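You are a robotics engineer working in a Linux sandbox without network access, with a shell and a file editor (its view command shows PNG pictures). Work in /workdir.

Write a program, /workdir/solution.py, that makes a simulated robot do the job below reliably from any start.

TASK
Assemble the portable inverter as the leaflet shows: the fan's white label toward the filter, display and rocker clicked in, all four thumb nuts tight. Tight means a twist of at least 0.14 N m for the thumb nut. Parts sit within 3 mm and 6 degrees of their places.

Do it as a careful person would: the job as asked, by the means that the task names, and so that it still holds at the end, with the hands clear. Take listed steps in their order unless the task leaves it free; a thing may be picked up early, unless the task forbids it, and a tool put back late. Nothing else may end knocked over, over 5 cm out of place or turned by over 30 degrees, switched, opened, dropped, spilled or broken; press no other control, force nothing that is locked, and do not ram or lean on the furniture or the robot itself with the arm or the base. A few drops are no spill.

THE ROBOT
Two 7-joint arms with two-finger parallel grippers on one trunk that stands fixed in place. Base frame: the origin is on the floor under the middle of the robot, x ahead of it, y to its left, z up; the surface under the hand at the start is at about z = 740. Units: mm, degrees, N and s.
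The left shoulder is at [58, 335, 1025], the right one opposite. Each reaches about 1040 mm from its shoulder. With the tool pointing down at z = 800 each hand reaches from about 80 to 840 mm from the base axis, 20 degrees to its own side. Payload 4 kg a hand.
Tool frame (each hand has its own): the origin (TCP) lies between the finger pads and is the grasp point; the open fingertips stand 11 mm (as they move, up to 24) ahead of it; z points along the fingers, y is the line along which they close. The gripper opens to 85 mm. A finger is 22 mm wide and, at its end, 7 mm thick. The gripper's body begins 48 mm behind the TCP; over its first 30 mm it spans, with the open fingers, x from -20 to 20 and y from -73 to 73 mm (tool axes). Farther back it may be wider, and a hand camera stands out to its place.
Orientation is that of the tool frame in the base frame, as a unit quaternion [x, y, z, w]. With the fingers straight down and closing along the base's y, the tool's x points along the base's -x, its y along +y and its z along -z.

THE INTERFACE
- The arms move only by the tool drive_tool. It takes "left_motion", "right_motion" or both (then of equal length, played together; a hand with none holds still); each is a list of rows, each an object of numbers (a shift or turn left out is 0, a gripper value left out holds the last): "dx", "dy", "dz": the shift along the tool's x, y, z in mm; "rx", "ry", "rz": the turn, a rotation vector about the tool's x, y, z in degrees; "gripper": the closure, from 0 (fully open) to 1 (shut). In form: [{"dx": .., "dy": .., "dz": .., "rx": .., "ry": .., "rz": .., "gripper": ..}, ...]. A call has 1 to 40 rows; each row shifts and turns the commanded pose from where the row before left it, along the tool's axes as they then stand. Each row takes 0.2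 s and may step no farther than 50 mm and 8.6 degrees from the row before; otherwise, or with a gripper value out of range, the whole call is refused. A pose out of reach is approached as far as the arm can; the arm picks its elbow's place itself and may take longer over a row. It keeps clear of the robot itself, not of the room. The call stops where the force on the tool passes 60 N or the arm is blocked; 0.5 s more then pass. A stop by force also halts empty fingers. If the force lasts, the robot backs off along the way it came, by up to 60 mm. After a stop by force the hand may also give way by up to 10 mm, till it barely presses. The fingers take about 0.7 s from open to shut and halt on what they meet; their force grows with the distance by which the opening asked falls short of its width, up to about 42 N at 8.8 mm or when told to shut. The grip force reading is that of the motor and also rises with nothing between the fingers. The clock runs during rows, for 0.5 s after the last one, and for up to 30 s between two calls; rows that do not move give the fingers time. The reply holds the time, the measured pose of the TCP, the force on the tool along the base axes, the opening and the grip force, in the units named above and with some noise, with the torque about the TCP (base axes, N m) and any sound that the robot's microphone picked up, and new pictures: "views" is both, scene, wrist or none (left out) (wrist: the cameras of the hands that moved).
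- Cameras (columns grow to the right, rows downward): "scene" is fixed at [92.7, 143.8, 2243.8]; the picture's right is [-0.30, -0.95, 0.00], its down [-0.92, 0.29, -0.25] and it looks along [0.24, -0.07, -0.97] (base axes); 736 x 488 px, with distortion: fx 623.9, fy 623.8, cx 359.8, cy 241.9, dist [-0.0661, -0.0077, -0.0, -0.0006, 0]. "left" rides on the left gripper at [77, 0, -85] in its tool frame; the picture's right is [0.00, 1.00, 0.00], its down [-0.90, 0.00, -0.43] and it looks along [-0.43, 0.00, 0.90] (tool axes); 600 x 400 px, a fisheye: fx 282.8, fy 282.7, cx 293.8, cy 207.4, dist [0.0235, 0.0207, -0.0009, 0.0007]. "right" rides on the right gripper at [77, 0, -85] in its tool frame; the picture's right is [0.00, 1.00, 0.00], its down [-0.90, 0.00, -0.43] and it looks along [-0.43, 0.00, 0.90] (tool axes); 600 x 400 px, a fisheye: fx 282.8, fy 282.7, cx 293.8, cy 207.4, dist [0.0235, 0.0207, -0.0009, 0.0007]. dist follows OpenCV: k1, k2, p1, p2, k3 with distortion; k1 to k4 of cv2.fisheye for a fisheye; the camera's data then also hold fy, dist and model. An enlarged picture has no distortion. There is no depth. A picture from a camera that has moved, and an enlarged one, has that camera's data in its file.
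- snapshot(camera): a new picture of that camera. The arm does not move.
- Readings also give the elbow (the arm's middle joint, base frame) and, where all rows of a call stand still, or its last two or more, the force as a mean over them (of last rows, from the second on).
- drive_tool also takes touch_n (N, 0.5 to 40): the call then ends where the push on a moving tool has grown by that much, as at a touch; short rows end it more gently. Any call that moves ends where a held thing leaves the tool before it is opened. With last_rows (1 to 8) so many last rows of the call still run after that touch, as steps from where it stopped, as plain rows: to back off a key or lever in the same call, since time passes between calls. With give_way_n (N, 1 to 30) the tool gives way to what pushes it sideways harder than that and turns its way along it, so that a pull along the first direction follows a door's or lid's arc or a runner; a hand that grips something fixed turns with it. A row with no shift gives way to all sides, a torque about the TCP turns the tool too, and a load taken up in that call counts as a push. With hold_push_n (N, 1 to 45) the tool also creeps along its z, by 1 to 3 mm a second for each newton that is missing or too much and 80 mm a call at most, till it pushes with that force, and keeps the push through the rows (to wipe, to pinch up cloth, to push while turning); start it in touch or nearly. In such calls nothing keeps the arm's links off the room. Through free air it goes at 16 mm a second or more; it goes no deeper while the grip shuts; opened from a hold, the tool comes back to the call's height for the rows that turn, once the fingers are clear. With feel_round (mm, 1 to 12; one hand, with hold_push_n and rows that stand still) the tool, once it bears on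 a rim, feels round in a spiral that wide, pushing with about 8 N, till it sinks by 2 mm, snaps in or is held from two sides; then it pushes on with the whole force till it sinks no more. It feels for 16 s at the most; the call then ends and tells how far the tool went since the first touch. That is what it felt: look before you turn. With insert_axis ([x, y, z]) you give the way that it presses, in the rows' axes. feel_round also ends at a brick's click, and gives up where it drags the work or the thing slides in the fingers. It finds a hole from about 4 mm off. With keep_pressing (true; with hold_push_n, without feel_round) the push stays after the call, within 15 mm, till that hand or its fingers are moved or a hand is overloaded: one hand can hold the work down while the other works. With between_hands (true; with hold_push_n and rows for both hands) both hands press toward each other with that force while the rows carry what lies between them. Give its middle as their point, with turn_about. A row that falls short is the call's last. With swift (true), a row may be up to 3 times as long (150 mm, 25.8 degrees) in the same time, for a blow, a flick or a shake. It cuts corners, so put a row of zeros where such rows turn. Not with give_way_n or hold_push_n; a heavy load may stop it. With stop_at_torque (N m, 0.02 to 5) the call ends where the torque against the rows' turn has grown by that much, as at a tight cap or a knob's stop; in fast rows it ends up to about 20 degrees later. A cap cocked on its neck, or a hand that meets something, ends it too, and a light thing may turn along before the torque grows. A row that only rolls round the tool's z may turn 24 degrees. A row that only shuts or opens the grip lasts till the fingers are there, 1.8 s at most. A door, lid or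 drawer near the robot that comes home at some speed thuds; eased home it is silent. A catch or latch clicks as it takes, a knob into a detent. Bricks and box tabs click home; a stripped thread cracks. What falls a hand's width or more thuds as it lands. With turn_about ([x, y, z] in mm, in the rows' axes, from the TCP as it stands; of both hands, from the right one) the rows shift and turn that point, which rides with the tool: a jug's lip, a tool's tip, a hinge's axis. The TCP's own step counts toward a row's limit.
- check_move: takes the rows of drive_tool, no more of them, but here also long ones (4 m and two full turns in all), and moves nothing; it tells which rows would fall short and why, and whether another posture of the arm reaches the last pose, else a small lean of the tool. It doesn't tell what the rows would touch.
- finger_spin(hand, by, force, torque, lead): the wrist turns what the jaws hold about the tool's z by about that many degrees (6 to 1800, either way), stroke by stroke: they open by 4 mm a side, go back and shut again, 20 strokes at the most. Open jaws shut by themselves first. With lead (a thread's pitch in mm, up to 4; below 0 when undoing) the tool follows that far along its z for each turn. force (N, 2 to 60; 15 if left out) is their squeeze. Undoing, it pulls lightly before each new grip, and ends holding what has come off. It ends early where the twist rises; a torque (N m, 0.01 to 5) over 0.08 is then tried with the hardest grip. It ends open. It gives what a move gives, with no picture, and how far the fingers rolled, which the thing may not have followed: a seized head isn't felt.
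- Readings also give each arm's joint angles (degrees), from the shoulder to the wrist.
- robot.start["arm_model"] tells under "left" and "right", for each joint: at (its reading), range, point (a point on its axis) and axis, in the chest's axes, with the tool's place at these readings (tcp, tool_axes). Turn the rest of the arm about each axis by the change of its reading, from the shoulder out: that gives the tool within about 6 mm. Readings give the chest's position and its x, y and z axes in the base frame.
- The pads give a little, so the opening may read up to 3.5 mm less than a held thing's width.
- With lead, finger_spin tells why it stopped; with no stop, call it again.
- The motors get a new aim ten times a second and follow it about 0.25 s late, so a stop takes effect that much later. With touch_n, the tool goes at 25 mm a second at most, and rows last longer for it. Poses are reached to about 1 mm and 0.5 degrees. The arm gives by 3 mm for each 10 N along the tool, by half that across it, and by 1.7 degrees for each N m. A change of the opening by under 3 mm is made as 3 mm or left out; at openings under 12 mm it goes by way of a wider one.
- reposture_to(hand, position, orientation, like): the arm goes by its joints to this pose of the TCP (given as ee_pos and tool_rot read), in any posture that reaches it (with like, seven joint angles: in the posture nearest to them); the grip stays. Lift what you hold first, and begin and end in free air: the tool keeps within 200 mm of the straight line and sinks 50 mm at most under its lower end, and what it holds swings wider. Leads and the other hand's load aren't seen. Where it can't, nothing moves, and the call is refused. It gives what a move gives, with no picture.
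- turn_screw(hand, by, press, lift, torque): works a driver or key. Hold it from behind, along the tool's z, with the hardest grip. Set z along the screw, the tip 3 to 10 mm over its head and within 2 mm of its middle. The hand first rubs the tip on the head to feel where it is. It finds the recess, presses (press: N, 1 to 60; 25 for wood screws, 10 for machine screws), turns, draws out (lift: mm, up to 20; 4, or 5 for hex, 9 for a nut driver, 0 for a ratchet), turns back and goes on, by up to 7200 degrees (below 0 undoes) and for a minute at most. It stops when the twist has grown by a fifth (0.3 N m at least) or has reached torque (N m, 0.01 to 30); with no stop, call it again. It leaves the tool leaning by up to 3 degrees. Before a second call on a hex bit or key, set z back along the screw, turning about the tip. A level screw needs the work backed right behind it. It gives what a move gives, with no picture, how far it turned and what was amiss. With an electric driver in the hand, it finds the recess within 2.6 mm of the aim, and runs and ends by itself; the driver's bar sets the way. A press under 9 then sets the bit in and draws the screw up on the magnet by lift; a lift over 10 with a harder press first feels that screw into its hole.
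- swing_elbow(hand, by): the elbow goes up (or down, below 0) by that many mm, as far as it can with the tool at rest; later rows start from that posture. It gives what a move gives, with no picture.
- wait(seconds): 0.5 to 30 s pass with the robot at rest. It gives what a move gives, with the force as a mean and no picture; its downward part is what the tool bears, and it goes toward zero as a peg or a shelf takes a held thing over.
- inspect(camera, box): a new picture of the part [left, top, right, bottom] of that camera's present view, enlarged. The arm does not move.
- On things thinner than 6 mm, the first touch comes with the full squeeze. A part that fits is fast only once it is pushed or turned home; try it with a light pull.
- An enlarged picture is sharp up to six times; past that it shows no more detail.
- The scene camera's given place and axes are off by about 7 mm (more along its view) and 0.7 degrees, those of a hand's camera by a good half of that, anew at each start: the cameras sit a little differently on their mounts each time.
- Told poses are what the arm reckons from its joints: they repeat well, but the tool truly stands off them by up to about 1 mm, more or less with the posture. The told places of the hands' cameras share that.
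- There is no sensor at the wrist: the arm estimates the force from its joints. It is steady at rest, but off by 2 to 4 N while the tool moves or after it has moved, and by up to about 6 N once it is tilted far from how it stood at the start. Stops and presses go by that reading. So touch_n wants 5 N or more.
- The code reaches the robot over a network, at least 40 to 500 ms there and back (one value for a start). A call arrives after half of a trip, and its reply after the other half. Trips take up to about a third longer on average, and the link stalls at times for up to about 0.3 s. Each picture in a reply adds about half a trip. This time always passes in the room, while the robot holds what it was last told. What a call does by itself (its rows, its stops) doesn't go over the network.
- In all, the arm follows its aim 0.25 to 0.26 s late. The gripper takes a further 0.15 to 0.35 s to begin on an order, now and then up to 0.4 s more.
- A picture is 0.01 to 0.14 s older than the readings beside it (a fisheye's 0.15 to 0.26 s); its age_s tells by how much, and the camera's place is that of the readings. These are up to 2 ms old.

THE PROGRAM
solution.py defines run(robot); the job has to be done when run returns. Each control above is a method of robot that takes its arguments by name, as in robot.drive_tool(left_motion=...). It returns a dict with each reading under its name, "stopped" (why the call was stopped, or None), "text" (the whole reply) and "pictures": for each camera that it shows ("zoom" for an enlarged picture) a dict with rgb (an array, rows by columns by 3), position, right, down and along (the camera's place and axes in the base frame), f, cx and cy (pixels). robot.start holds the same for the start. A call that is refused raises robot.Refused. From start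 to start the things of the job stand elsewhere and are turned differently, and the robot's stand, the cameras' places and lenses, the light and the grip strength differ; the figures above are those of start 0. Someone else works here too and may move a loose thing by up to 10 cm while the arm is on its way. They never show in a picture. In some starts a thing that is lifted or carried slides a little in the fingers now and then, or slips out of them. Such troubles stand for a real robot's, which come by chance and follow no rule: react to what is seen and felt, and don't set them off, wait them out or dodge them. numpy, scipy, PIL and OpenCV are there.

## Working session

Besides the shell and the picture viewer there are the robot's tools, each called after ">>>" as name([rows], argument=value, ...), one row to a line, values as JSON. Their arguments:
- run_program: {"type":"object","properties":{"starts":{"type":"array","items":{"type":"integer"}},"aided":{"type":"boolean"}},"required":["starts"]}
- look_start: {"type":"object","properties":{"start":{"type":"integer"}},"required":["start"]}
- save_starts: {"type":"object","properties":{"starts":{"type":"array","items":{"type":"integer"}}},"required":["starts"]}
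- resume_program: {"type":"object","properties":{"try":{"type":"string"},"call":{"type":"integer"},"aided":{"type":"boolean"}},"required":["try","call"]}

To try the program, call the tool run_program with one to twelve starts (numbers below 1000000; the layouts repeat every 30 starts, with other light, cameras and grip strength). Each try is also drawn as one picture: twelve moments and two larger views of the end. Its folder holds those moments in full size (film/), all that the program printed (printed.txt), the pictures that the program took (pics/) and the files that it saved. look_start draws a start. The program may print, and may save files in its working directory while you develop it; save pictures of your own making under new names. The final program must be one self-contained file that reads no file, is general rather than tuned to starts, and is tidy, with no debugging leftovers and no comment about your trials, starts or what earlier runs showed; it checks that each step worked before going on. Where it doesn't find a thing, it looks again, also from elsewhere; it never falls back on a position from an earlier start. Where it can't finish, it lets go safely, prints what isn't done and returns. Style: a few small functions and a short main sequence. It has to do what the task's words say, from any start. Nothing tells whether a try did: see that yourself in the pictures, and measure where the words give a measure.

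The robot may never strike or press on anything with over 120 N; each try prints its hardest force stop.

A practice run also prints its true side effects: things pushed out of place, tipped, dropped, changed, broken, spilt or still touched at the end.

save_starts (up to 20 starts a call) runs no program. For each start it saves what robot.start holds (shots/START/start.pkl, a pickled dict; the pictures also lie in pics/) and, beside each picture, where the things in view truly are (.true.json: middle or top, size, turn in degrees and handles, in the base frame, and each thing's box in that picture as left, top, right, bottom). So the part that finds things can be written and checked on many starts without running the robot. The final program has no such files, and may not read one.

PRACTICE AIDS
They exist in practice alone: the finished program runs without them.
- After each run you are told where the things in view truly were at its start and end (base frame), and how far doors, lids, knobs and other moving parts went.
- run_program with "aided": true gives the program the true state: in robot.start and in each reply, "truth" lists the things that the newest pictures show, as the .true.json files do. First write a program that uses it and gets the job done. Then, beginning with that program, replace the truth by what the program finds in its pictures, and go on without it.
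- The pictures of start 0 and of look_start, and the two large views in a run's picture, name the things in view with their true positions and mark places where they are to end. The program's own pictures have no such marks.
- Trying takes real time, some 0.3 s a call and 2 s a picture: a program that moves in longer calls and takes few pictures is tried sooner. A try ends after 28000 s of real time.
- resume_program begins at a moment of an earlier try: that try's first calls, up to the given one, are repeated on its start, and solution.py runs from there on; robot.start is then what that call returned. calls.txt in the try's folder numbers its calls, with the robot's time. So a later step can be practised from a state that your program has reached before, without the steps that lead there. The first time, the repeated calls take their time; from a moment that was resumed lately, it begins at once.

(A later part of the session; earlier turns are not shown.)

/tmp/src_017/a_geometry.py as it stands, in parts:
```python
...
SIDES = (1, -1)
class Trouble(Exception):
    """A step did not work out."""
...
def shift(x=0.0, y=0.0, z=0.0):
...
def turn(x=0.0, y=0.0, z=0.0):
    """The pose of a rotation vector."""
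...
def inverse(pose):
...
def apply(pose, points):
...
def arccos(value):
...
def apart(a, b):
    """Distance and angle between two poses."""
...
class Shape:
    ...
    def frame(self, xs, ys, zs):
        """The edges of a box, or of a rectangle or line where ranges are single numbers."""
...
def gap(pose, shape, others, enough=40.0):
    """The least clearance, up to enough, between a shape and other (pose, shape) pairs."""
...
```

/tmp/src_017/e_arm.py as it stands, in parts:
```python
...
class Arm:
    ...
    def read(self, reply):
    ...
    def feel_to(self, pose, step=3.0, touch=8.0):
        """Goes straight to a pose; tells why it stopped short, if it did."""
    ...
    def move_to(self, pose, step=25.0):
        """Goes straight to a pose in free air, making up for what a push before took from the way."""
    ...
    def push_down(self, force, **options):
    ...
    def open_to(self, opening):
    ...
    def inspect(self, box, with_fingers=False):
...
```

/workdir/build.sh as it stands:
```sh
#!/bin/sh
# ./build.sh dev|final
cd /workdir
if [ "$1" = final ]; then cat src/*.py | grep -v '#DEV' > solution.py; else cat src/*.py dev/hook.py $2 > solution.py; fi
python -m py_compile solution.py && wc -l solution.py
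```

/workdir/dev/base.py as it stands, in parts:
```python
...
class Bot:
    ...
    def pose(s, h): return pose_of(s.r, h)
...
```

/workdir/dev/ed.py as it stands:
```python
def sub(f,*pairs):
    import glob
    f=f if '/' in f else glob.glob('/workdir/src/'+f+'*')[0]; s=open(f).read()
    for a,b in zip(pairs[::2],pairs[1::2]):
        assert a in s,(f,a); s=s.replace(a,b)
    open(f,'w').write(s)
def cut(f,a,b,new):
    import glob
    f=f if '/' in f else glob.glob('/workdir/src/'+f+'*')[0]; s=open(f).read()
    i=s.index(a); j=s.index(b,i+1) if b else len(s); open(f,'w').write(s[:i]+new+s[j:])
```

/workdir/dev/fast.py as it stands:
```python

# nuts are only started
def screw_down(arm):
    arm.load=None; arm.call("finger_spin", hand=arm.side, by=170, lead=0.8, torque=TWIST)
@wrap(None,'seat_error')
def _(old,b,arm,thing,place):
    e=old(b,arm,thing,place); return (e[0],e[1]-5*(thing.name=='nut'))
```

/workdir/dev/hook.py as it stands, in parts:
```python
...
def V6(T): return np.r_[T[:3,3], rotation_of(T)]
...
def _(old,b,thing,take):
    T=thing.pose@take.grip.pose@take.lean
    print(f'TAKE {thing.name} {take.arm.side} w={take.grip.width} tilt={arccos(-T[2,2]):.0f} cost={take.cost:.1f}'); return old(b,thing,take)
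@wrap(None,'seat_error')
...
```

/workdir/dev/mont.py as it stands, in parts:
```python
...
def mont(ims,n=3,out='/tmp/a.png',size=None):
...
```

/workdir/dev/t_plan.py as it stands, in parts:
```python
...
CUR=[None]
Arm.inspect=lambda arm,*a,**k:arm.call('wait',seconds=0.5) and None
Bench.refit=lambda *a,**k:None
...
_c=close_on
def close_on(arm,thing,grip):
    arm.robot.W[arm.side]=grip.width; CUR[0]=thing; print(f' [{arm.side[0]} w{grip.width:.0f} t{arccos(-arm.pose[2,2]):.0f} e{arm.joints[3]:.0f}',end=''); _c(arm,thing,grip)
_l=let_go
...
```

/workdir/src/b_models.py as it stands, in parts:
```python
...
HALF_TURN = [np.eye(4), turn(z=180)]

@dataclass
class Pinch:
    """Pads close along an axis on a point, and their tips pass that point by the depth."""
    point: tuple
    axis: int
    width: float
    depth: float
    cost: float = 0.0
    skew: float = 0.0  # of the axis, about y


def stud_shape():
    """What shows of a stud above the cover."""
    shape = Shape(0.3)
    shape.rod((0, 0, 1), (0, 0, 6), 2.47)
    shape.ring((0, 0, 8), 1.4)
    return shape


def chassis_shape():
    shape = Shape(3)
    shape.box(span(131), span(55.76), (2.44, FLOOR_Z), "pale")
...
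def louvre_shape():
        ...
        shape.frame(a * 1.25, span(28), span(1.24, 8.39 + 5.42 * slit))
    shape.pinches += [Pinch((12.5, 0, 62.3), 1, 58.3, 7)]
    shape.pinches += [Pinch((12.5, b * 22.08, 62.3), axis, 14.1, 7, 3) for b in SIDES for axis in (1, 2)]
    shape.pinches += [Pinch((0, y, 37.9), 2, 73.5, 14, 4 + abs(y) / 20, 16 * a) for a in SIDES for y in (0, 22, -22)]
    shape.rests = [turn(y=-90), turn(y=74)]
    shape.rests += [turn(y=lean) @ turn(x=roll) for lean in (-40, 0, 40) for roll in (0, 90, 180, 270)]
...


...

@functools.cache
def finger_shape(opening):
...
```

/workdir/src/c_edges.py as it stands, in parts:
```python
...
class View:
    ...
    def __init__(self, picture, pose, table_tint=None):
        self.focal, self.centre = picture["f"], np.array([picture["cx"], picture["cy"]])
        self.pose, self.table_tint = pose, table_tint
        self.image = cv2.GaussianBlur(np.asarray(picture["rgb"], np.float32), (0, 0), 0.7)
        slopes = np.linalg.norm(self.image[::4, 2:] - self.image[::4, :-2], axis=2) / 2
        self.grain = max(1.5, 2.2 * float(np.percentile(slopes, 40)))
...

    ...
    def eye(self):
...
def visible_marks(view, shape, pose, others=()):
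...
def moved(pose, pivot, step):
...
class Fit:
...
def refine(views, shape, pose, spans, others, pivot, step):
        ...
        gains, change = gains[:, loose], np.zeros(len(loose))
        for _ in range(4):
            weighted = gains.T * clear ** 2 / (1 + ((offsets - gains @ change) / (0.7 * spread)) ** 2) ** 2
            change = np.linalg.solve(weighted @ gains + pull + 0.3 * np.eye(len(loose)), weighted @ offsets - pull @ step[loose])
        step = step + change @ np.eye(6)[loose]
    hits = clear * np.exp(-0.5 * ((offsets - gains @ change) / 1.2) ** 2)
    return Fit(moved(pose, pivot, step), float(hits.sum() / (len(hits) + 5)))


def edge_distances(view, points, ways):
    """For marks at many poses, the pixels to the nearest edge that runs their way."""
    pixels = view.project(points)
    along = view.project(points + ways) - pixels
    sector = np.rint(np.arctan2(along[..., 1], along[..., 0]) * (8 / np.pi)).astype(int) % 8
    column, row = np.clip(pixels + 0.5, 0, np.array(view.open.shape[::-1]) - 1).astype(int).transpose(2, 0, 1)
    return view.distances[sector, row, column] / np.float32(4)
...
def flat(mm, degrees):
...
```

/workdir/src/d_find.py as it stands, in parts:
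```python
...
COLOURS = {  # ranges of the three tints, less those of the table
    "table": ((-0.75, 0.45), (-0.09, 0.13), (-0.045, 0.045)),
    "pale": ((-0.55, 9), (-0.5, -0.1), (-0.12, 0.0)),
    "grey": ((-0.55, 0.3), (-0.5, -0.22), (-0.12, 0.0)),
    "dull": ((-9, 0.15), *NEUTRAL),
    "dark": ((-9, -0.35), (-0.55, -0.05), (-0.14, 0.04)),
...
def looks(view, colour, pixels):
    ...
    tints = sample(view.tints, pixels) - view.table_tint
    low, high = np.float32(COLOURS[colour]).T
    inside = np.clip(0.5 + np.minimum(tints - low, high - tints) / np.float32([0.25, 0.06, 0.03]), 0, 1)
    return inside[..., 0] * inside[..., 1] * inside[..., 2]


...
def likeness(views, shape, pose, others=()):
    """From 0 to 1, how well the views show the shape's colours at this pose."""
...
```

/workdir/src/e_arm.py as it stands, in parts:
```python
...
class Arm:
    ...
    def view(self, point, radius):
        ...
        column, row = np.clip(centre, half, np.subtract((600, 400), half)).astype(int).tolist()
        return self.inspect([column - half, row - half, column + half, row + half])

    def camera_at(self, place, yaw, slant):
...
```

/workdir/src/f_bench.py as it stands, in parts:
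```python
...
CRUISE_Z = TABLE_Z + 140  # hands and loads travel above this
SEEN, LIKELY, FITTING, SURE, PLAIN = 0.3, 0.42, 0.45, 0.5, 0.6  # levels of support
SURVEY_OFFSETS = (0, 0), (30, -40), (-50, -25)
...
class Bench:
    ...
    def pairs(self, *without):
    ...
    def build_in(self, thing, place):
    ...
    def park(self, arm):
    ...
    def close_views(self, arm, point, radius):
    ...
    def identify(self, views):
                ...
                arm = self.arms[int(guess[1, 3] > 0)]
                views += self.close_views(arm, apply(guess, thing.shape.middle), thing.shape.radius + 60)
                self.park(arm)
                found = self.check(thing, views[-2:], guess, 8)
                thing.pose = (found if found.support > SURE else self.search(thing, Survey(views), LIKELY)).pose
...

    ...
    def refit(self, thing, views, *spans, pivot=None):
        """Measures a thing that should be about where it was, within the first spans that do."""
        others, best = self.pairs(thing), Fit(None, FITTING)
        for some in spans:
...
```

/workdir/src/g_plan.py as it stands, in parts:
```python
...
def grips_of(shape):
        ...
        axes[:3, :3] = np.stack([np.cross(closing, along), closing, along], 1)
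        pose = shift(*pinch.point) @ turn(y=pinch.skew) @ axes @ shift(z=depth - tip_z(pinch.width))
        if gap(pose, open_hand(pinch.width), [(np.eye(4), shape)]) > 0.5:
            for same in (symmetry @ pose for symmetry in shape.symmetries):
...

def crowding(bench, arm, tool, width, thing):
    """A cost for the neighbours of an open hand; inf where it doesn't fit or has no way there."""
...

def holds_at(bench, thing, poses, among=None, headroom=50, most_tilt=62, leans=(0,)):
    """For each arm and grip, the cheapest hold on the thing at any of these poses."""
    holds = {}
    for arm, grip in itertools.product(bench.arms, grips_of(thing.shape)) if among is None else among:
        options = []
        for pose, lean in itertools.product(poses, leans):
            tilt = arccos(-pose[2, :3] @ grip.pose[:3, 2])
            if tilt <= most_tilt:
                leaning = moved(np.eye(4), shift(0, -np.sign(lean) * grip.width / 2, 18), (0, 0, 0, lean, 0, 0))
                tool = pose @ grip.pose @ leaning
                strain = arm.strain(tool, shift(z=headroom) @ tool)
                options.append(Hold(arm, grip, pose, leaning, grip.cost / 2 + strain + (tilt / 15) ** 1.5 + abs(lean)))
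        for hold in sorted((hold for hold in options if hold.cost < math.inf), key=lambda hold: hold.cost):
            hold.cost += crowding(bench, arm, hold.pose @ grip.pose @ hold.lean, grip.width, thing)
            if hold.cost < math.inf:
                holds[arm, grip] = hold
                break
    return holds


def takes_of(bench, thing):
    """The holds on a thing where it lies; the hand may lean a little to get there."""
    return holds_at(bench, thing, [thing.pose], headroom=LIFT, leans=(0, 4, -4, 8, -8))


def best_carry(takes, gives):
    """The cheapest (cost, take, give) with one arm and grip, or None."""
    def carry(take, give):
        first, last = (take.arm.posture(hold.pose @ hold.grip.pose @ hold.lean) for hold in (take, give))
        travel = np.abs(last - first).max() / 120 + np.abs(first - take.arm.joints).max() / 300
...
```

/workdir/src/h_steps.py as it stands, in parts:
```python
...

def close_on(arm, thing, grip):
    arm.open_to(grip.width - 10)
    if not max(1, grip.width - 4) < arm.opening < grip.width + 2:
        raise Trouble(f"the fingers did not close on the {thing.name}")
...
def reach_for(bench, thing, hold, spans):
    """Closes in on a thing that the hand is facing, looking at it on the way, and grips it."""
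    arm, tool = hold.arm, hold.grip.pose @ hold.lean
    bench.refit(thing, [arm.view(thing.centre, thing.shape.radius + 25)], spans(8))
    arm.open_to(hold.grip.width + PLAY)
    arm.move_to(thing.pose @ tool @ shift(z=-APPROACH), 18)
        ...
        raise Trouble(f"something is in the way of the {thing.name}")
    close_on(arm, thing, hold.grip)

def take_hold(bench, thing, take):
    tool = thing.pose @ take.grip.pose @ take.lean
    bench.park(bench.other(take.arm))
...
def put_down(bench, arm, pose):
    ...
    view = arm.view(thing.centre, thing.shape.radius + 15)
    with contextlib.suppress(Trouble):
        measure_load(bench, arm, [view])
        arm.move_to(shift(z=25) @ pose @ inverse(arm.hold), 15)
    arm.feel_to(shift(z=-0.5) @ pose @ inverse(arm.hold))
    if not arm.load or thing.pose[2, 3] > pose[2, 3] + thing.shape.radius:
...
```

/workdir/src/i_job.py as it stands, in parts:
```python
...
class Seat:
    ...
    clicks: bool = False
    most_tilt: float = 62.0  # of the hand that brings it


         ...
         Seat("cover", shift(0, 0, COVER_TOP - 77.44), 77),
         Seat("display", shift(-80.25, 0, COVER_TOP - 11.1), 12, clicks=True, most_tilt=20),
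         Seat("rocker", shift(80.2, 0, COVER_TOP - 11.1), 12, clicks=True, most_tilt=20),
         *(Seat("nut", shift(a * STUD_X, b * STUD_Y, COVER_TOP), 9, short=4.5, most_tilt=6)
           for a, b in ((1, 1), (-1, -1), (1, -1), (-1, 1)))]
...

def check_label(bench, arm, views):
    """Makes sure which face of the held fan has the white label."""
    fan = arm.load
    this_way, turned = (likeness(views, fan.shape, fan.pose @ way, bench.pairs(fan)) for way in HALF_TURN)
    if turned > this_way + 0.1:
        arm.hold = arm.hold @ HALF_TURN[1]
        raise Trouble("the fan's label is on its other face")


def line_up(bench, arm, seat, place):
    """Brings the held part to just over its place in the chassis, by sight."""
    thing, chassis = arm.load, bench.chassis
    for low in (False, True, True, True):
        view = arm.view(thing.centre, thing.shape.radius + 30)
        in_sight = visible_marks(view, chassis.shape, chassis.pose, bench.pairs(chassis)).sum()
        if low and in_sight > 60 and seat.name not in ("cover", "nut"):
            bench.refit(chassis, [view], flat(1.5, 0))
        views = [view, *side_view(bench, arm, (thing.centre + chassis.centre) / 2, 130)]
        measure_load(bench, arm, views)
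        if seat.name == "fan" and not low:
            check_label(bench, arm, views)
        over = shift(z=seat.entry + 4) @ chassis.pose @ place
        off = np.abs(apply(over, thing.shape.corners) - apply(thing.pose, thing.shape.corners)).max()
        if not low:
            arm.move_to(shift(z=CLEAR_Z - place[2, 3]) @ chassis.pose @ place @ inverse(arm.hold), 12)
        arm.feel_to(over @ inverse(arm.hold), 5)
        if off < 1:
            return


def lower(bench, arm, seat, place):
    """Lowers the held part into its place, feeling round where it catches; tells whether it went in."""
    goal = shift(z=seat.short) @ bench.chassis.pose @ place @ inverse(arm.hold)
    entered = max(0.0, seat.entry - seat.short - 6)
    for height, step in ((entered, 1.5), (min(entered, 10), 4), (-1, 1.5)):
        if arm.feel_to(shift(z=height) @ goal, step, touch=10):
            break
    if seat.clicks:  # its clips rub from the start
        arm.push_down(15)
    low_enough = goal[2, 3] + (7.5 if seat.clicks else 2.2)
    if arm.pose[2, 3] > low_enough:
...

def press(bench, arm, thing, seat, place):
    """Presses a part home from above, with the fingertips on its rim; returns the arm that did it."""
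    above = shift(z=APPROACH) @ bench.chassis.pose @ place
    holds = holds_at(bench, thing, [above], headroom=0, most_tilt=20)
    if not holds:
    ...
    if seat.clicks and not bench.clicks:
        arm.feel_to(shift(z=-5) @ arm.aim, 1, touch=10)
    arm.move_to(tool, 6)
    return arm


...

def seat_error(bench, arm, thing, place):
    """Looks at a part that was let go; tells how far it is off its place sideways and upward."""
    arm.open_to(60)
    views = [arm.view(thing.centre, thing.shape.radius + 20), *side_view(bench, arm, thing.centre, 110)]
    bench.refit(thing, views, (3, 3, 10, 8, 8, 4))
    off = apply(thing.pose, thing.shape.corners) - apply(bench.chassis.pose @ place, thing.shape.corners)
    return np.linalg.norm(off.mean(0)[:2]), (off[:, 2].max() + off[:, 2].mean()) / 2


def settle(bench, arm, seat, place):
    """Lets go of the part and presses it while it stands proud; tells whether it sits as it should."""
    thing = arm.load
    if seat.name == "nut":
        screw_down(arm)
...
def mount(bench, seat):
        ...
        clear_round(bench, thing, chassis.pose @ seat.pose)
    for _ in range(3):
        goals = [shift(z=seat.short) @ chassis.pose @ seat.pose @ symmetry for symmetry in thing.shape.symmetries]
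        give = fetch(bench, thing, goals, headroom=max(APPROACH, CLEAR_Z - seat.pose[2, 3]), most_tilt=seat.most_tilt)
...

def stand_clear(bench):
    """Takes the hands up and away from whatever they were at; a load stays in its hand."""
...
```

```bash
cd /workdir && cat > /tmp/e.py <<'EOF'
exec(open('/workdir/dev/ed.py').read())
# skew out
sub('b','''    cost: float = 0.0
    skew: float = 0.0  # of the axis, about y
''','''    cost: float = 0.0
''','''    shape.pinches += [Pinch((0, y, 37.9), 2, 73.5, 14, 4 + abs(y) / 20, 16 * a) for a in SIDES for y in (0, 22, -22)]
''','')
sub('g','shift(*pinch.point) @ turn(y=pinch.skew) @ axes','shift(*pinch.point) @ axes')
# shade
sub('c','''        self.pose, self.table_tint = pose, table_tint
''','''        self.pose, self.table_tint = pose, table_tint
        self.shade = 0.0  # by how much the hand's shadow may darken what it shows
''')
sub('d','''    low, high = np.float32(COLOURS[colour]).T
''','''    low, high = np.float32(COLOURS[colour]).T
    low[0] -= view.shade
''')
sub('e','''        return self.inspect([column - half, row - half, column + half, row + half])
''','''        view = self.inspect([column - half, row - half, column + half, row + half])
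        view.shade = 0.5 * (math.hypot(*local) < 200)
        return view
''')
sub('f','SEEN, LIKELY, FITTING, SURE, PLAIN = 0.3, 0.42, 0.45, 0.5, 0.6','SEEN, LIKELY, SURE, PLAIN = 0.3, 0.42, 0.5, 0.6','Fit(None, FITTING)','Fit(None, LIKELY)')
sub('i','''    most_tilt: float = 62.0  # of the hand that brings it
''','''    upright: bool = False  # whether the hand has to stand straight over it

    def goals(self, chassis, shape):
        return [shift(z=self.short) @ chassis.pose @ self.pose @ symmetry for symmetry in shape.symmetries]

    @property
    def limits(self):
        return {"headroom": max(APPROACH, CLEAR_Z - self.pose[2, 3]), "most_tilt": 6 if self.upright else 62}
''','clicks=True, most_tilt=20','clicks=True, upright=True','short=4.5, most_tilt=6','short=4.5, upright=True')
cut('i','def check_label','def press','''def check_label(bench, arm, views):
    """Makes sure which face of the held fan has the white label."""
    fan = arm.load
    this_way, turned = (likeness(views, fan.shape, fan.pose @ way, bench.pairs(fan)) for way in HALF_TURN)
    if turned > this_way + 0.1:
        arm.hold = arm.hold @ HALF_TURN[1]
        fan.pose = arm.pose @ arm.hold


def hold_suits(bench, arm, seat, place):
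    """Whether the part, which may have slid in the fingers, can be set in as it sits there."""
    slide, swing = apart(arm.hold, inverse(arm.grip.pose))
    if slide < 3 and swing < 4:
        return True
    goal = shift(z=seat.short) @ bench.chassis.pose @ place
    return not seat.upright and bool(holds_at(bench, arm.load, [goal], [(arm, grip_in(arm))], **seat.limits))


def line_up(bench, arm, seat, place):
    """Brings the held part to just over its place in the chassis, by sight; tells whether the hold suits."""
    thing, chassis = arm.load, bench.chassis
    for low in (False, True, True, True):
        view = arm.view(thing.centre, thing.shape.radius + 30)
        in_sight = visible_marks(view, chassis.shape, chassis.pose, bench.pairs(chassis)).sum()
        if low and in_sight > 60 and seat.name not in ("cover", "nut"):
            with contextlib.suppress(Trouble):
                bench.refit(chassis, [view], flat(1.5, 0))
        views = [view, *side_view(bench, arm, (thing.centre + chassis.centre) / 2, 130)]
        measure_load(bench, arm, views)
        over = shift(z=seat.entry + 4) @ chassis.pose @ place
        off = np.abs(apply(over, thing.shape.corners) - apply(thing.pose, thing.shape.corners)).max()
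        if not low:
            if seat.name == "fan":
                check_label(bench, arm, views)
            if not hold_suits(bench, arm, seat, place):
                return False
            arm.move_to(shift(z=CLEAR_Z - place[2, 3]) @ chassis.pose @ place @ inverse(arm.hold), 12)
        arm.feel_to(over @ inverse(arm.hold), 5)
        if off < 1:
            break
    return True


def lower(bench, arm, seat, place):
    """Lowers the held part into its place, pushing and then feeling round where it catches; tells whether it went in."""
    goal = shift(z=seat.short) @ bench.chassis.pose @ place @ inverse(arm.hold)
    entered = max(0.0, seat.entry - seat.short - 6)
    for height, step in ((entered, 1.5), (min(entered, 10), 4), (-1, 1.5)):
        if arm.feel_to(shift(z=height) @ goal, step, touch=10):
            break
    low_enough = goal[2, 3] + (7.5 if seat.clicks else 2.2)
    for force, options in ((16, {}), (20, {"feel_round": 3})):
        if arm.pose[2, 3] > low_enough:
            arm.push_down(force, **options)
    if arm.pose[2, 3] > low_enough:
        return False
    if seat.clicks:
        arm.push_down(45)
    return True


''')
sub('i','''        arm.feel_to(shift(z=-5) @ arm.aim, 1, touch=10)
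    arm.move_to(tool, 6)
''','''        arm.feel_to(shift(z=-5) @ arm.aim, 1, touch=10)
    thing.pose = shift(z=max(0, gap(arm.pose, finger_shape(opening), [(seated, thing.shape)]))) @ seated
    arm.move_to(tool, 6)
''','''    above = shift(z=APPROACH) @ bench.chassis.pose @ place
    holds =''','''    seated = bench.chassis.pose @ place
    above = shift(z=APPROACH) @ seated
    holds =''')
cut('i','def seat_error','def settle','''def seat_error(bench, arm, thing, place):
    """Looks at a part that was let go; tells how far it is off its place sideways and upward."""
    seated = bench.chassis.pose @ place
    felt_home = thing.pose[2, 3] < seated[2, 3] + 1.2  # touch judges the last millimetres better than sight
    arm.open_to(60)
    views = [arm.view(thing.centre, thing.shape.radius + 20), *side_view(bench, arm, thing.centre, 110)]
    bench.refit(thing, views, (3, 3, 3, 3, 3, 3), (4, 4, 12, 8, 8, 4))
    off = apply(thing.pose, thing.shape.corners) - apply(seated, thing.shape.corners)
    errors = np.array([np.linalg.norm(off.mean(0)[:2]), (off[:, 2].max() + off[:, 2].mean()) / 2])
    return errors - 2.2 * felt_home


''')
cut('i','''    for _ in range(3):
        goals =''','def stand_clear','''    for _ in range(4):
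        give = fetch(bench, thing, seat.goals(chassis, thing.shape), **seat.limits)
        arm = give.arm
        bench.clicks.clear()
        place = find_place(bench, arm, seat, inverse(chassis.pose) @ shift(z=-seat.short) @ give.pose)
        if not line_up(bench, arm, seat, place):
            set_aside(bench, arm)
        elif lower(bench, arm, seat, place) and settle(bench, arm, seat, place):
            bench.build_in(thing, seat.pose)
            return
    raise Trouble(f"the {seat.name} does not sit in its place")


''')
sub('f','''                views += self.close_views(arm, apply(guess, thing.shape.middle), thing.shape.radius + 60)
                self.park(arm)
''','''                with contextlib.suppress(Trouble):
                    views += self.close_views(arm, apply(guess, thing.shape.middle), thing.shape.radius + 60)
                self.park(arm)
''')
EOF
python /tmp/e.py && ./build.sh dev dev/fast.py && cat dev/reach.py dev/shots.py | head -40; ls shots | tr '\n' ' '; cat shots/6/pics/*scene*.true.json | head -c 1500
```

```text
1912 solution.py
import json,glob,numpy as np
def truth(i):
    T={}
    for f in glob.glob(f'/workdir/shots/{i}/pics/*.true.json'):
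        for t in json.load(open(f))['things']: T[(t['name'],tuple(t['centre']))]=t
    return list(T.values())
if __name__=='__main__':
  for i in range(30):
    T=truth(i); c=[t for t in T if t['name']=='inverter chassis'][0]
    a=np.radians(c['yaw']); R=np.array([[np.cos(a),-np.sin(a)],[np.sin(a),np.cos(a)]])
    d=lambda p:(int(np.hypot(p[0]-60,p[1]-330)),int(np.hypot(p[0]-60,p[1]+330)))
    st=[d(c['centre'][:2]+R@[x,y]) for x in(120,-120) for y in (48,-48)]
    far=[(t['name'],d(t['centre'])) for t in T if min(d(t['centre']))>700]
    print(i,st,max(min(s) for s in st),far)
import pickle,json,numpy as np,cv2
def pinhole(p,f=330,w=760,h=520):
    K=np.array([[p['f'],0,p['cx']],[0,p['fy'],p['cy']],[0,0,1]]); N=np.array([[f,0,w/2],[0,f,h/2+15],[0,0,1]])
    m=cv2.fisheye.initUndistortRectifyMap(K,np.array(p['dist'],float),np.eye(3),N,(w,h),cv2.CV_32FC1)
    return dict(p,rgb=cv2.remap(np.asarray(p['rgb']),*m,cv2.INTER_CUBIC),f=f,cx=w/2,cy=h/2+15)
def start(i): return pickle.load(open(f'/workdir/shots/{i}/start.pkl','rb'))
0 1 10 11 12 13 14 15 16 17 18 19 2 20 21 22 23 24 25 26 27 28 29 3 30 31 32 33 34 35 36 37 38 39 4 5 6 7 8 9 {"time_s": 0.0, "things": [{"name": "inverter chassis", "centre": [514.0, 46.0, 786.0], "size": [262.0, 112.0, 92.0], "yaw": -95.0, "tilt": 0, "foot_top_z": [740.0, 832.0], "box": [294, 199, 418, 322]}, {"name": "board rail", "centre": [412.0, 48.0, 749.0], "size": [176.0, 16.0, 18.0], "yaw": 83.0, "tilt": 0, "foot_top_z": [740.0, 758.0], "box": [374, 261, 434, 320]}, {"name": "board rail", "centre": [353.0, 40.0, 749.0], "size": [176.0, 16.0, 18.0], "yaw": 80.0, "tilt": 0, "foot_top_z": [740.0, 758.0], "box": [404, 269, 465, 328]}, {"name": "tested circuit board", "centre": [372.0, 300.0, 764.0], "size": [82.0, 168.0, 48.0], "yaw": -3.0, "tilt":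 0, "foot_top_z": [740.0, 788.0], "box": [300, 348, 405, 449]}, {"name": "case fan", "centre": [447.0, -169.0, 770.0], "size": [60.0, 60.0, 20.0], "yaw": -56.0, "tilt": 90, "foot_top_z": [740.0, 800.0], "box": [421, 203, 452, 231]}, {"name": "air filter", "centre": [600.0, -205.0, 777.0], "size": [4.0, 60.0, 60.0], "yaw": -99.0, "tilt": 0, "foot_top_z": [747.0, 807.0], "box": [372, 173, 394, 199]}, {"name": "louvred end plate", "centre": [423.0, -333.0, 744.0], "size": [20.0, 89.0, 76.0], "yaw": -131.0, "tilt": 72, "foot_top_z": [723.0, 766.0], "box": [449, 178, 495, 211]}, {"name": "outlet end plate", "centre": [607.0, -154.0, 785.0], "size": [16.0, 89.0, 76.0], "yaw": -99.0, "tilt": 1, "foot_top_z": [747.0, 823.0], "box": [352, 178, 385, 215]}, {"name": "inverter cover", "centre": [642.0, 392.0, 795.0], "size": [262.0, 112.0, 110.0]
```

```bash
cd /workdir && ls runs/018_start186/ov | grep louvre; ls runs/018_start206/ov | grep louvre; ls runs/016_start137/ov runs/016_start141/ov | tr '\n' ' '; ls runs/019_start186/ov; grep -h SURVEY runs/016_start137/log.txt runs/016_start141/log.txt runs/016_start146/log.txt runs/018_start186/log.txt | cut -c1-600
```

```text
325_louvre.jpg
329_louvre.jpg
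363_louvre.jpg
367_louvre.jpg
297_louvre.jpg
301_louvre.jpg
runs/016_start137/ov: 004_survey.jpg 007_survey.jpg 010_survey.jpg 023_survey.jpg 026_survey.jpg 029_survey.jpg 043_survey.jpg 046_survey.jpg 050_survey.jpg 054_survey.jpg 058_survey.jpg 061_survey.jpg 064_survey.jpg 068_survey.jpg 071_survey.jpg 074_survey.jpg  runs/016_start141/ov: 005_survey.jpg 008_survey.jpg 011_survey.jpg 025_survey.jpg 028_survey.jpg 031_survey.jpg 045_survey.jpg 048_survey.jpg 052_survey.jpg 055_survey.jpg 059_survey.jpg 062_survey.jpg 065_survey.jpg 069_survey.jpg 072_survey.jpg 075_survey.jpg 080_chassis.jpg 084_chassis.jpg 092_chassis.jpg 32_c81.jpg
35_c77.jpg
38_c73.jpg
41_c69.jpg
44_c60.jpg
48_up.jpg
SURVEY 40 wall -477.0 [('chassis', [502, 98, 786]), ('cover', [528, 456, 794]), ('board', [383, 440, 764]), ('stand', [553, -164, 758]), ('filter', [552, -164, 777]), ('outlet', [546, -113, 785]), ('louvre', None), ('rail', [323, -40, 749]), ('rail', [338, 141, 749]), ('fan', [426, -72, 770]), ('display', [324, -390, 750]), ('rocker', [618, 36, 751]), ('nut', [400, -314, 746]), ('nut', [371, -233, 746]), ('nut', [597, -283, 746]), ('nut', None)]
SURVEY 55 wall -477.0 [('chassis', [502, 98, 786]), ('cover', [528, 456, 794]), ('board', [383, 440, 764]), ('stand', [553, -164, 758]), ('filter', [552, -164, 777]), ('outlet', [546, -113, 785]), ('louvre', [411, -183, 745]), ('rail', [323, -40, 749]), ('rail', [338, 141, 749]), ('fan', [426, -72, 770]), ('display', [324, -390, 750]), ('rocker', [618, 36, 751]), ('nut', [400, -314, 746]), ('nut', [371, -233, 746]), ('nut', [597, -283, 746]), ('nut', None)]
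SURVEY 75 wall -477.0 [('chassis', [501, 98, 786]), ('cover', [528, 456, 794]), ('board', [383, 440, 764]), ('stand', [553, -164, 758]), ('filter', [553, -164, 777]), ('outlet', [546, -113, 785]), ('louvre', [412, -184, 745]), ('rail', [323, -39, 749]), ('rail', [338, 142, 749]), ('fan', [425, -73, 770]), ('display', [324, -390, 750]), ('rocker', [617, 36, 751]), ('nut', [400, -314, 746]), ('nut', [372, -233, 746]), ('nut', [597, -283, 746]), ('nut', None)]
SURVEY 75 wall -477.0 [('chassis', [501, 98, 786]), ('cover', [528, 456, 794]), ('board', [383, 440, 764]), ('stand', [553, -164, 758]), ('filter', [553, -164, 777]), ('outlet', [546, -113, 785]), ('louvre', [412, -184, 745]), ('rail', [323, -39, 749]), ('rail', [338, 142, 749]), ('fan', [425, -73, 770]), ('display', [324, -390, 750]), ('rocker', [617, 36, 751]), ('nut', [400, -314, 746]), ('nut', [372, -233, 746]), ('nut', [597, -283, 746]), ('nut', None)]
SURVEY 42 wall -576.0 [('chassis', [659, 14, 786]), ('cover', [659, 313, 794]), ('board', None), ('stand', [705, -230, 758]), ('filter', [705, -230, 777]), ('outlet', [706, -179, 785]), ('louvre', None), ('rail', [492, 62, 749]), ('rail', [423, 20, 749]), ('fan', [486, -118, 770]), ('display', [577, -220, 750]), ('rocker', [498, -485, 751]), ('nut', [584, -442, 746]), ('nut', [554, -385, 746]), ('nut', [495, -351, 746]), ('nut', [520, -265, 746])]
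SURVEY 56 wall -576.0 [('chassis', [659, 14, 786]), ('cover', [659, 313, 794]), ('board', [519, 333, 764]), ('stand', [705, -230, 758]), ('filter', [705, -230, 777]), ('outlet', [706, -179, 785]), ('louvre', None), ('rail', [492, 62, 749]), ('rail', [423, 20, 749]), ('fan', [486, -118, 770]), ('display', [577, -220, 750]), ('rocker', [498, -485, 751]), ('nut', [584, -442, 746]), ('nut', [554, -385, 746]), ('nut', [495, -351, 746]), ('nut', [520, -265, 746])]
SURVEY 76 wall -576.0 [('chassis', [659, 13, 786]), ('cover', [659, 313, 794]), ('board', [519, 333, 764]), ('stand', [705, -230, 758]), ('filter', [705, -230, 777]), ('outlet', [706, -179, 785]), ('louvre', None), ('rail', [492, 62, 749]), ('rail', [423, 20, 749]), ('fan', [486, -119, 770]), ('display', [577, -220, 750]), ('rocker', [498, -485, 751]), ('nut', [584, -442, 746]), ('nut', [554, -385, 746]), ('nut', [495, -351, 746]), ('nut', [520, -265, 746])]
SURVEY 76 wall -576.0 [('chassis', [659, 13, 786]), ('cover', [659, 313, 794]), ('board', [519, 333, 764]), ('stand', [705, -230, 758]), ('filter', [705, -230, 777]), ('outlet', [706, -179, 785]), ('louvre', None), ('rail', [492, 62, 749]), ('rail', [423, 20, 749]), ('fan', [486, -119, 770]), ('display', [577, -220, 750]), ('rocker', [498, -485, 751]), ('nut', [584, -442, 746]), ('nut', [554, -385, 746]), ('nut', [495, -351, 746]), ('nut', [520, -265, 746])]
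SURVEY 41 wall -477.0 [('chassis', [653, 146, 786]), ('cover', [694, 439, 794]), ('board', [513, 428, 764]), ('stand', [660, -197, 758]), ('filter', [660, -197, 777]), ('outlet', [678, -149, 785]), ('louvre', None), ('rail', [767, 64, 749]), ('rail', None), ('fan', [609, -47, 770]), ('display', [525, -405, 750]), ('rocker', [530, 42, 751]), ('nut', [632, -375, 746]), ('nut', [540, -244, 746]), ('nut', [470, -28, 746]), ('nut', [543, -79, 746])]
SURVEY 57 wall -477.0 [('chassis', [653, 146, 786]), ('cover', [694, 439, 794]), ('board', [513, 428, 764]), ('stand', [660, -197, 758]), ('filter', [660, -197, 777]), ('outlet', [678, -149, 785]), ('louvre', [617, -281, 746]), ('rail', [767, 64, 749]), ('rail', None), ('fan', [609, -47, 770]), ('display', [525, -405, 750]), ('rocker', [530, 42, 751]), ('nut', [632, -375, 746]), ('nut', [540, -244, 746]), ('nut', [470, -28, 746]), ('nut', [543, -79, 746])]
SURVEY 77 wall -477.0 [('chassis', [653, 145, 786]), ('cover', [694, 439, 794]), ('board', [513, 428, 764]), ('stand', [660, -197, 758]), ('filter', [661, -197, 777]), ('outlet', [678, -149, 785]), ('louvre', [617, -281, 746]), ('rail', [767, 65, 749]), ('rail', None), ('fan', [609, -47, 770]), ('display', [525, -405, 750]), ('rocker', [530, 43, 751]), ('nut', [632, -375, 746]), ('nut', [540, -244, 746]), ('nut', [470, -28, 746]), ('nut', [543, -78, 746])]
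SURVEY 77 wall -477.0 [('chassis', [653, 145, 786]), ('cover', [694, 439, 794]), ('board', [513, 428, 764]), ('stand', [660, -197, 758]), ('filter', [661, -197, 777]), ('outlet', [678, -149, 785]), ('louvre', [617, -281, 746]), ('rail', [767, 65, 749]), ('rail', None), ('fan', [609, -47, 770]), ('display', [525, -405, 750]), ('rocker', [530, 43, 751]), ('nut', [632, -375, 746]), ('nut', [540, -244, 746]), ('nut', [470, -28, 746]), ('nut', [543, -78, 746])]
SURVEY 48 wall -525.0 [('chassis', [513, 46, 786]), ('cover', [641, 392, 794]), ('board', [371, 300, 764]), ('stand', [600, -204, 758]), ('filter', [600, -204, 777]), ('outlet', [607, -153, 785]), ('louvre', [422, -333, 745]), ('rail', [411, 49, 749]), ('rail', [352, 40, 749]), ('fan', [447, -169, 770]), ('display', [577, -337, 750]), ('rocker', [647, 31, 751]), ('nut', [390, -397, 746]), ('nut', [334, -91, 746]), ('nut', [320, -213, 746]), ('nut', [394, -226, 746])]
SURVEY 359 wall -525.0 [('chassis', [513, 46, 786]), ('cover', [641, 393, 794]), ('stand', [599, -205, 758]), ('louvre', [426, -329, 744]), ('display', [577, -339, 750]), ('rocker', [647, 31, 751]), ('nut', [389, -396, 746]), ('nut', [334, -91, 746]), ('nut', [320, -213, 746]), ('nut', [394, -226, 746])]
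SURVEY 397 wall -525.0 [('chassis', [513, 46, 786]), ('cover', [642, 393, 794]), ('stand', [599, -205, 758]), ('louvre', [429, -325, 744]), ('display', [577, -338, 750]), ('rocker', [647, 31, 751]), ('nut', [389, -396, 746]), ('nut', [334, -90, 746]), ('nut', [320, -212, 746]), ('nut', [394, -225, 746])]
SURVEY 419 wall -525.0 [('chassis', [513, 46, 786]), ('cover', [642, 393, 794]), ('stand', [599, -205, 758]), ('louvre', [430, -325, 744]), ('display', [577, -338, 750]), ('rocker', [647, 31, 751]), ('nut', [390, -397, 746]), ('nut', [334, -91, 746]), ('nut', [320, -212, 746]), ('nut', [394, -225, 746])]
```

```bash
cd /workdir && python - <<'EOF'
import cv2,glob,sys,numpy as np
sys.path.insert(0,'dev')
from mont import mont
fs=['018_start186/ov/325_louvre','018_start206/ov/297_louvre','016_start137/ov/043_survey','016_start137/ov/046_survey','016_start141/ov/052_survey','016_start141/ov/055_survey']
mont([cv2.imread(f'runs/{f}.jpg') for f in fs],3,size=(480,480))
EOF
```

```text
(no output)
```

View /tmp/a.png

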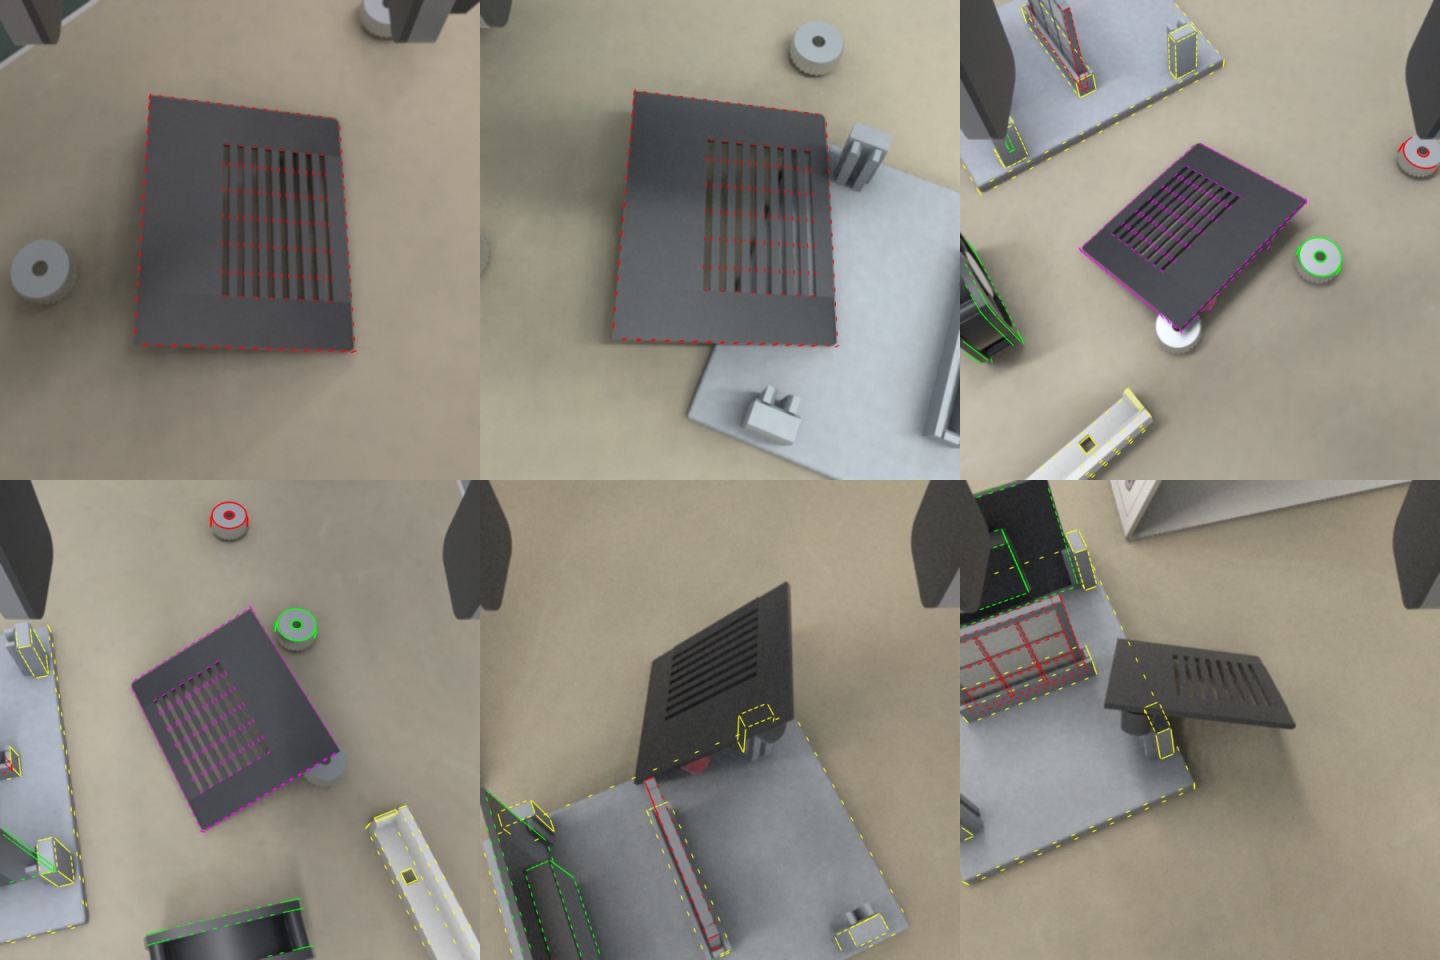

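```bash
cd /workdir && cat > /tmp/e.py <<'EOF'
exec(open('/workdir/dev/ed.py').read())
cut('g','@dataclass\nclass Hold','@functools.cache','''@dataclass
class Hold:
    """A grip by an arm on a thing at a pose; where the hand leans, the thing swings into line as it is lifted."""
    arm: Arm
    grip: Grip
    pose: np.ndarray
    lean: float
    cost: float = math.inf

    @functools.cached_property
    def tool(self):
        """The tool's pose in the thing's frame."""
        rising_tip = shift(0, -np.sign(self.lean) * self.grip.width / 2, 18)
        return self.grip.pose @ moved(np.eye(4), rising_tip, (0, 0, 0, self.lean, 0, 0))

    @property
    def width(self):
        return self.grip.width + max(0, abs(self.lean) - 8) / 3.5


''')
cut('g','def holds_at','def best_carry','''def holds_at(bench, thing, poses, among=None, headroom=50, most_tilt=62, leans=(0,)):
    """For each arm and grip, the cheapest hold on the thing at any of these poses."""
    holds = {}
    for arm, grip in itertools.product(bench.arms, grips_of(thing.shape)) if among is None else among:
        options = [Hold(arm, grip, pose, lean) for pose in poses for lean in leans if (abs(lean) <= 8 or grip.width < 6)
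                   and arccos(-pose[2, :3] @ grip.pose[:3, :3] @ turn(x=lean)[:3, 2]) <= most_tilt]
        for hold in options:
            tool = hold.pose @ hold.tool
            strain = arm.strain(tool, shift(z=headroom) @ tool)
            hold.cost = grip.cost / 2 + strain + (arccos(-tool[2, 2]) / 15) ** 1.5 + abs(hold.lean)
        for hold in sorted((hold for hold in options if hold.cost < math.inf), key=lambda hold: hold.cost):
            hold.cost += crowding(bench, arm, hold.pose @ hold.tool, hold.width, thing)
            if hold.cost < math.inf and not (hold.lean and rubs(thing.shape, hold.tool, hold.width)):
                holds[arm, grip] = hold
                break
    return holds


def takes_of(bench, thing):
    """The holds on a thing where it lies; the hand may lean to get there, on a thin rim even far."""
    return holds_at(bench, thing, [thing.pose], headroom=LIFT, leans=(-4, 4, *range(-40, 41, 8)))


''')
sub('g','''        if gap(pose, open_hand(pinch.width), [(np.eye(4), shape)]) > 0.5:''','''        if not rubs(shape, pose, pinch.width):''',
'''def crowding(''','''def rubs(shape, tool, width):
    """Whether the open hand meets the very shape that it is to grip."""
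    return gap(tool, open_hand(width), [(np.eye(4), shape)]) < 0.5


def crowding(''','hold.pose @ hold.grip.pose @ hold.lean','hold.pose @ hold.tool')
sub('h','''def close_on(arm, thing, grip):
    arm.open_to(grip.width - 10)
    if not max(1, grip.width - 4) < arm.opening < grip.width + 2:''','''def close_on(thing, hold):
    arm, grip = hold.arm, hold.grip
    arm.open_to(grip.width - 10)
    if not max(1, grip.width - 4) < arm.opening < hold.width + 2:''','hold.arm, hold.grip.pose @ hold.lean','hold.arm, hold.tool','arm.open_to(hold.grip.width + PLAY)','arm.open_to(hold.width + PLAY)','close_on(arm, thing, hold.grip)','close_on(thing, hold)','thing.pose @ take.grip.pose @ take.lean','thing.pose @ take.tool')
sub('b','''    shape.pinches += [Pinch((12.5, 0, 62.3), 1, 58.3, 7)]''','''    shape.pinches += [Pinch((12.5, 0, 62.3), 1, 58.3, 7)] + [Pinch((0, b * 39, 69), 0, 2.5, 6, 8) for b in SIDES]''')
sub('/workdir/dev/hook.py','T=thing.pose@take.grip.pose@take.lean','T=thing.pose@take.tool',"cost={take.cost:.1f}'","cost={take.cost:.1f} lean={take.lean} grip={V6(take.grip.pose)}'")
sub('/workdir/dev/t_plan.py','''def close_on(arm,thing,grip):
''','''def close_on(thing,hold):
    arm,grip=hold.arm,hold.grip
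    if abs(hold.lean)>8: print(' LEAN',hold.lean,apply(grip.pose,(0,0,17)).round(),grip.pose[:3,2],round(hold.cost),end='')
''','_c(arm,thing,grip)','_c(thing,hold)')
EOF
python /tmp/e.py && export OMP_NUM_THREADS=1 OPENBLAS_NUM_THREADS=1 && python dev/t_plan.py 06 17 26 | cut -c1-900
```

```text
L06  railTraceback (most recent call last):
  File "/workdir/dev/t_plan.py", line 56, in <module>
    print(d[-7:-4],end=''); run(R)
                            ~~~^^^
  File "/workdir/solution.py", line 1825, in run
    class Spy:
    
  File "/workdir/dev/t_plan.py", line 51, in persist
    def persist(b,step,tries=1): return _p(b,step,1)
                                        ~~^^^^^^^^^^
  File "/workdir/solution.py", line 1815, in persist
    persist(bench, lambda: arm.load and set_aside(bench, arm), tries=2)
    ^^^^^^
  File "/workdir/solution.py", line 1825, in <lambda>
    class Spy:
    
  File "/workdir/dev/t_plan.py", line 48, in mount
    t=time.process_time(); print(' ',seat.name,end=''); _m(b,seat); t=time.process_time()-t; print(f' ({t:.0f}s)' if t>4 else '',end='')
                                                        ~~^^^^^^^^
  File "/workdir/solution.py", line 1788, in mount
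    for arm in sorted(bench.arms, key=lambda arm: bool(arm.load)):
               ^^^^^^^^^^^^^^^^^^^^^^^^^^^^^^^^^^^^^^^^^^^^^^^^^^^
  File "/workdir/solution.py", line 1546, in fetch
    clicks: bool = False
            ^^^^^^^^^^^^
  File "/workdir/solution.py", line 1468, in pick_up
    bench.travel(arm, pose @ inverse(arm.hold))
    ^^^^^^^^^^^^^^^^^^^^^^^^^^^^^
  File "/workdir/solution.py", line 1463, in take_hold
  File "/workdir/solution.py", line 1447, in reach_for
    bench.missed.append(tool)
                        ^^^^^
  File "/workdir/solution.py", line 968, in view
    view.shade = 0.5 * (math.hypot(*local) < 200)
    ^^^^^^^^^^
AttributeError: 'NoneType' object has no attribute 'shade' and no __dict__ for setting new attributes
```

```bash
cd /workdir && sed -i "s/^Arm.inspect=lambda arm,\*a,\*\*k:arm.call('wait',seconds=0.5) and None/Arm.view=lambda arm,*a,**k:arm.call('wait',seconds=0.5) and None/" dev/t_plan.py && export OMP_NUM_THREADS=1 OPENBLAS_NUM_THREADS=1 && python dev/t_plan.py 06 17 26 | cut -c1-900
```

```text
L06  rail [l w16 t0 e105 > t0 e79 j-115]  rail [l w16 t0 e113 > t0 e96 j-118]  fan [r w20 t0 e110 > t0 e88 j-37]  filter [r w4 t0 e81 > t0 e89 j-36]  board [l w51 t0 e127 > t0 e88 j62]  outlet [r w2 t0 e75 > t0 e42 j-52]  louvre LEAN -40 [  0. -40.  69.] [0. 1. 0.] 51 [l w2 t52 e100   !! left hand gap -30.0 ['persist', '<lambda>', 'mount', 'mount', 'fetch', 'regrip', 'hand_over', 'travel', 'rise', 'move_to', 'feel_to']
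   !! left hand gap -24.9 ['persist', '<lambda>', 'mount', 'mount', 'fetch', 'regrip', 'hand_over', 'travel', 'rise', 'move_to', 'feel_to']
 [r w2 t47 e84 > t43 e115 j74 air] > t0 e90 j-35]  cover [l w16 t0 e71 > t0 e83 j63]  display [r w32 t0 e91 > t0 e52 j-140]  rocker [l w32 t0 e52 > t0 e74 j56]  nut [r w22 t0 e125 > t0 e79 j-122]  nut [l w22 t0 e95 > t0 e103 j134]  nut [r w22 t4 e133 > t0 e97 j82]  nut [r w22 t0 e127 > t0 e104 j74] [l w22 t0 e104 > t0 e82 j77]The inverter is assembled.
L17  rail [l w16 t0 e127 > t0 e102 j-117]  rail [l w16 t0 e105 > t0 e86 j-113]  fan [l w20 t15 e94 > t15 e82 j-9]  filter [l w4 t0 e33 > t0 e100 j-11]  board [l w51 t0 e122 > t0 e91 j-113]  outlet [r w2 t0 e85 > t0 e86 j141]  louvre LEAN 32 [  0. -45.  72.] [ 0.    0.87 -0.5 ] 42 [r w2 t51 e114 [l w2 t40 e95 > t43 e112 j-91 air] > t15 e117 j-21]  cover [l w16 t0 e95 > t0 e91 j66]  display [r w46 t30 e131 > t30 e125 j-31] [l w32 t0 e105 > t0 e84 j-122]  rocker [l w24 t0 e62 > t0 e98 j-15]  nut [r w22 t0 e129 > t0 e39 j-28]  nut [r w22 t0 e86 > t0 e75 j-96]  nut [r w22 t0 e127 > t0 e103 j-18] [l w22 t0 e107 > t0 e89 j-129]  nutTrouble: the nut is not in sight
Not done: nut
L26  rail [l w16 t16 e26 > t15 e47 j-110]  rail [l w16 t0 e108 > t0 e76 j82]  fan [l w20 t0 e48 > t0 e57 j-17]  filter [r w4 t0 e65 > t0 e40 j-41]  board [l w51 t0 e98 > t0 e68 j81]  outlet [l w2 t15 e32 > t15 e87 j4]  louvre   !! left hand gap -5.1 ['persist', '<lambda>', 'mount', 'mount', 'fetch', 'regrip', 'pick_up', 'take_hold', 'travel', 'move_to', 'feel_to']
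 LEAN -32 [  0. -43.  70.] [ 0.    0.97 -0.26] 50 [l w2 t54 e19   !! left hand gap -13.5 ['persist', '<lambda>', 'mount', 'mount', 'fetch', 'regrip', 'hand_over', 'travel', 'rise', 'move_to', 'feel_to']
   !! left hand gap -40.5 ['persist', '<lambda>', 'mount', 'mount', 'fetch', 'regrip', 'hand_over', 'travel', 'rise', 'move_to', 'feel_to']
 [r w2 t47 e84 > t28 e100 j43 air] > t0 e42 j-41]  cover [l w16 t0 e54 > t0 e60 j-99]  display [r w32 t15 e92 > t15 e98 j110] [l w32 t0 e97 > t0 e63 j89]  rocker [l w32 t0 e83 > t0 e56 j74]  nut [l w22 t0 e61 > t0 e30 j102]  nut [l w22 t0 e85 > t0 e76 j93]  nut [r w22 t0 e98 > t0 e55 j-133]  nut [r w22 t0 e78 > t0 e89 j21] [l w22 t0 e89 > t0 e46 j122]The inverter is assembled.
```

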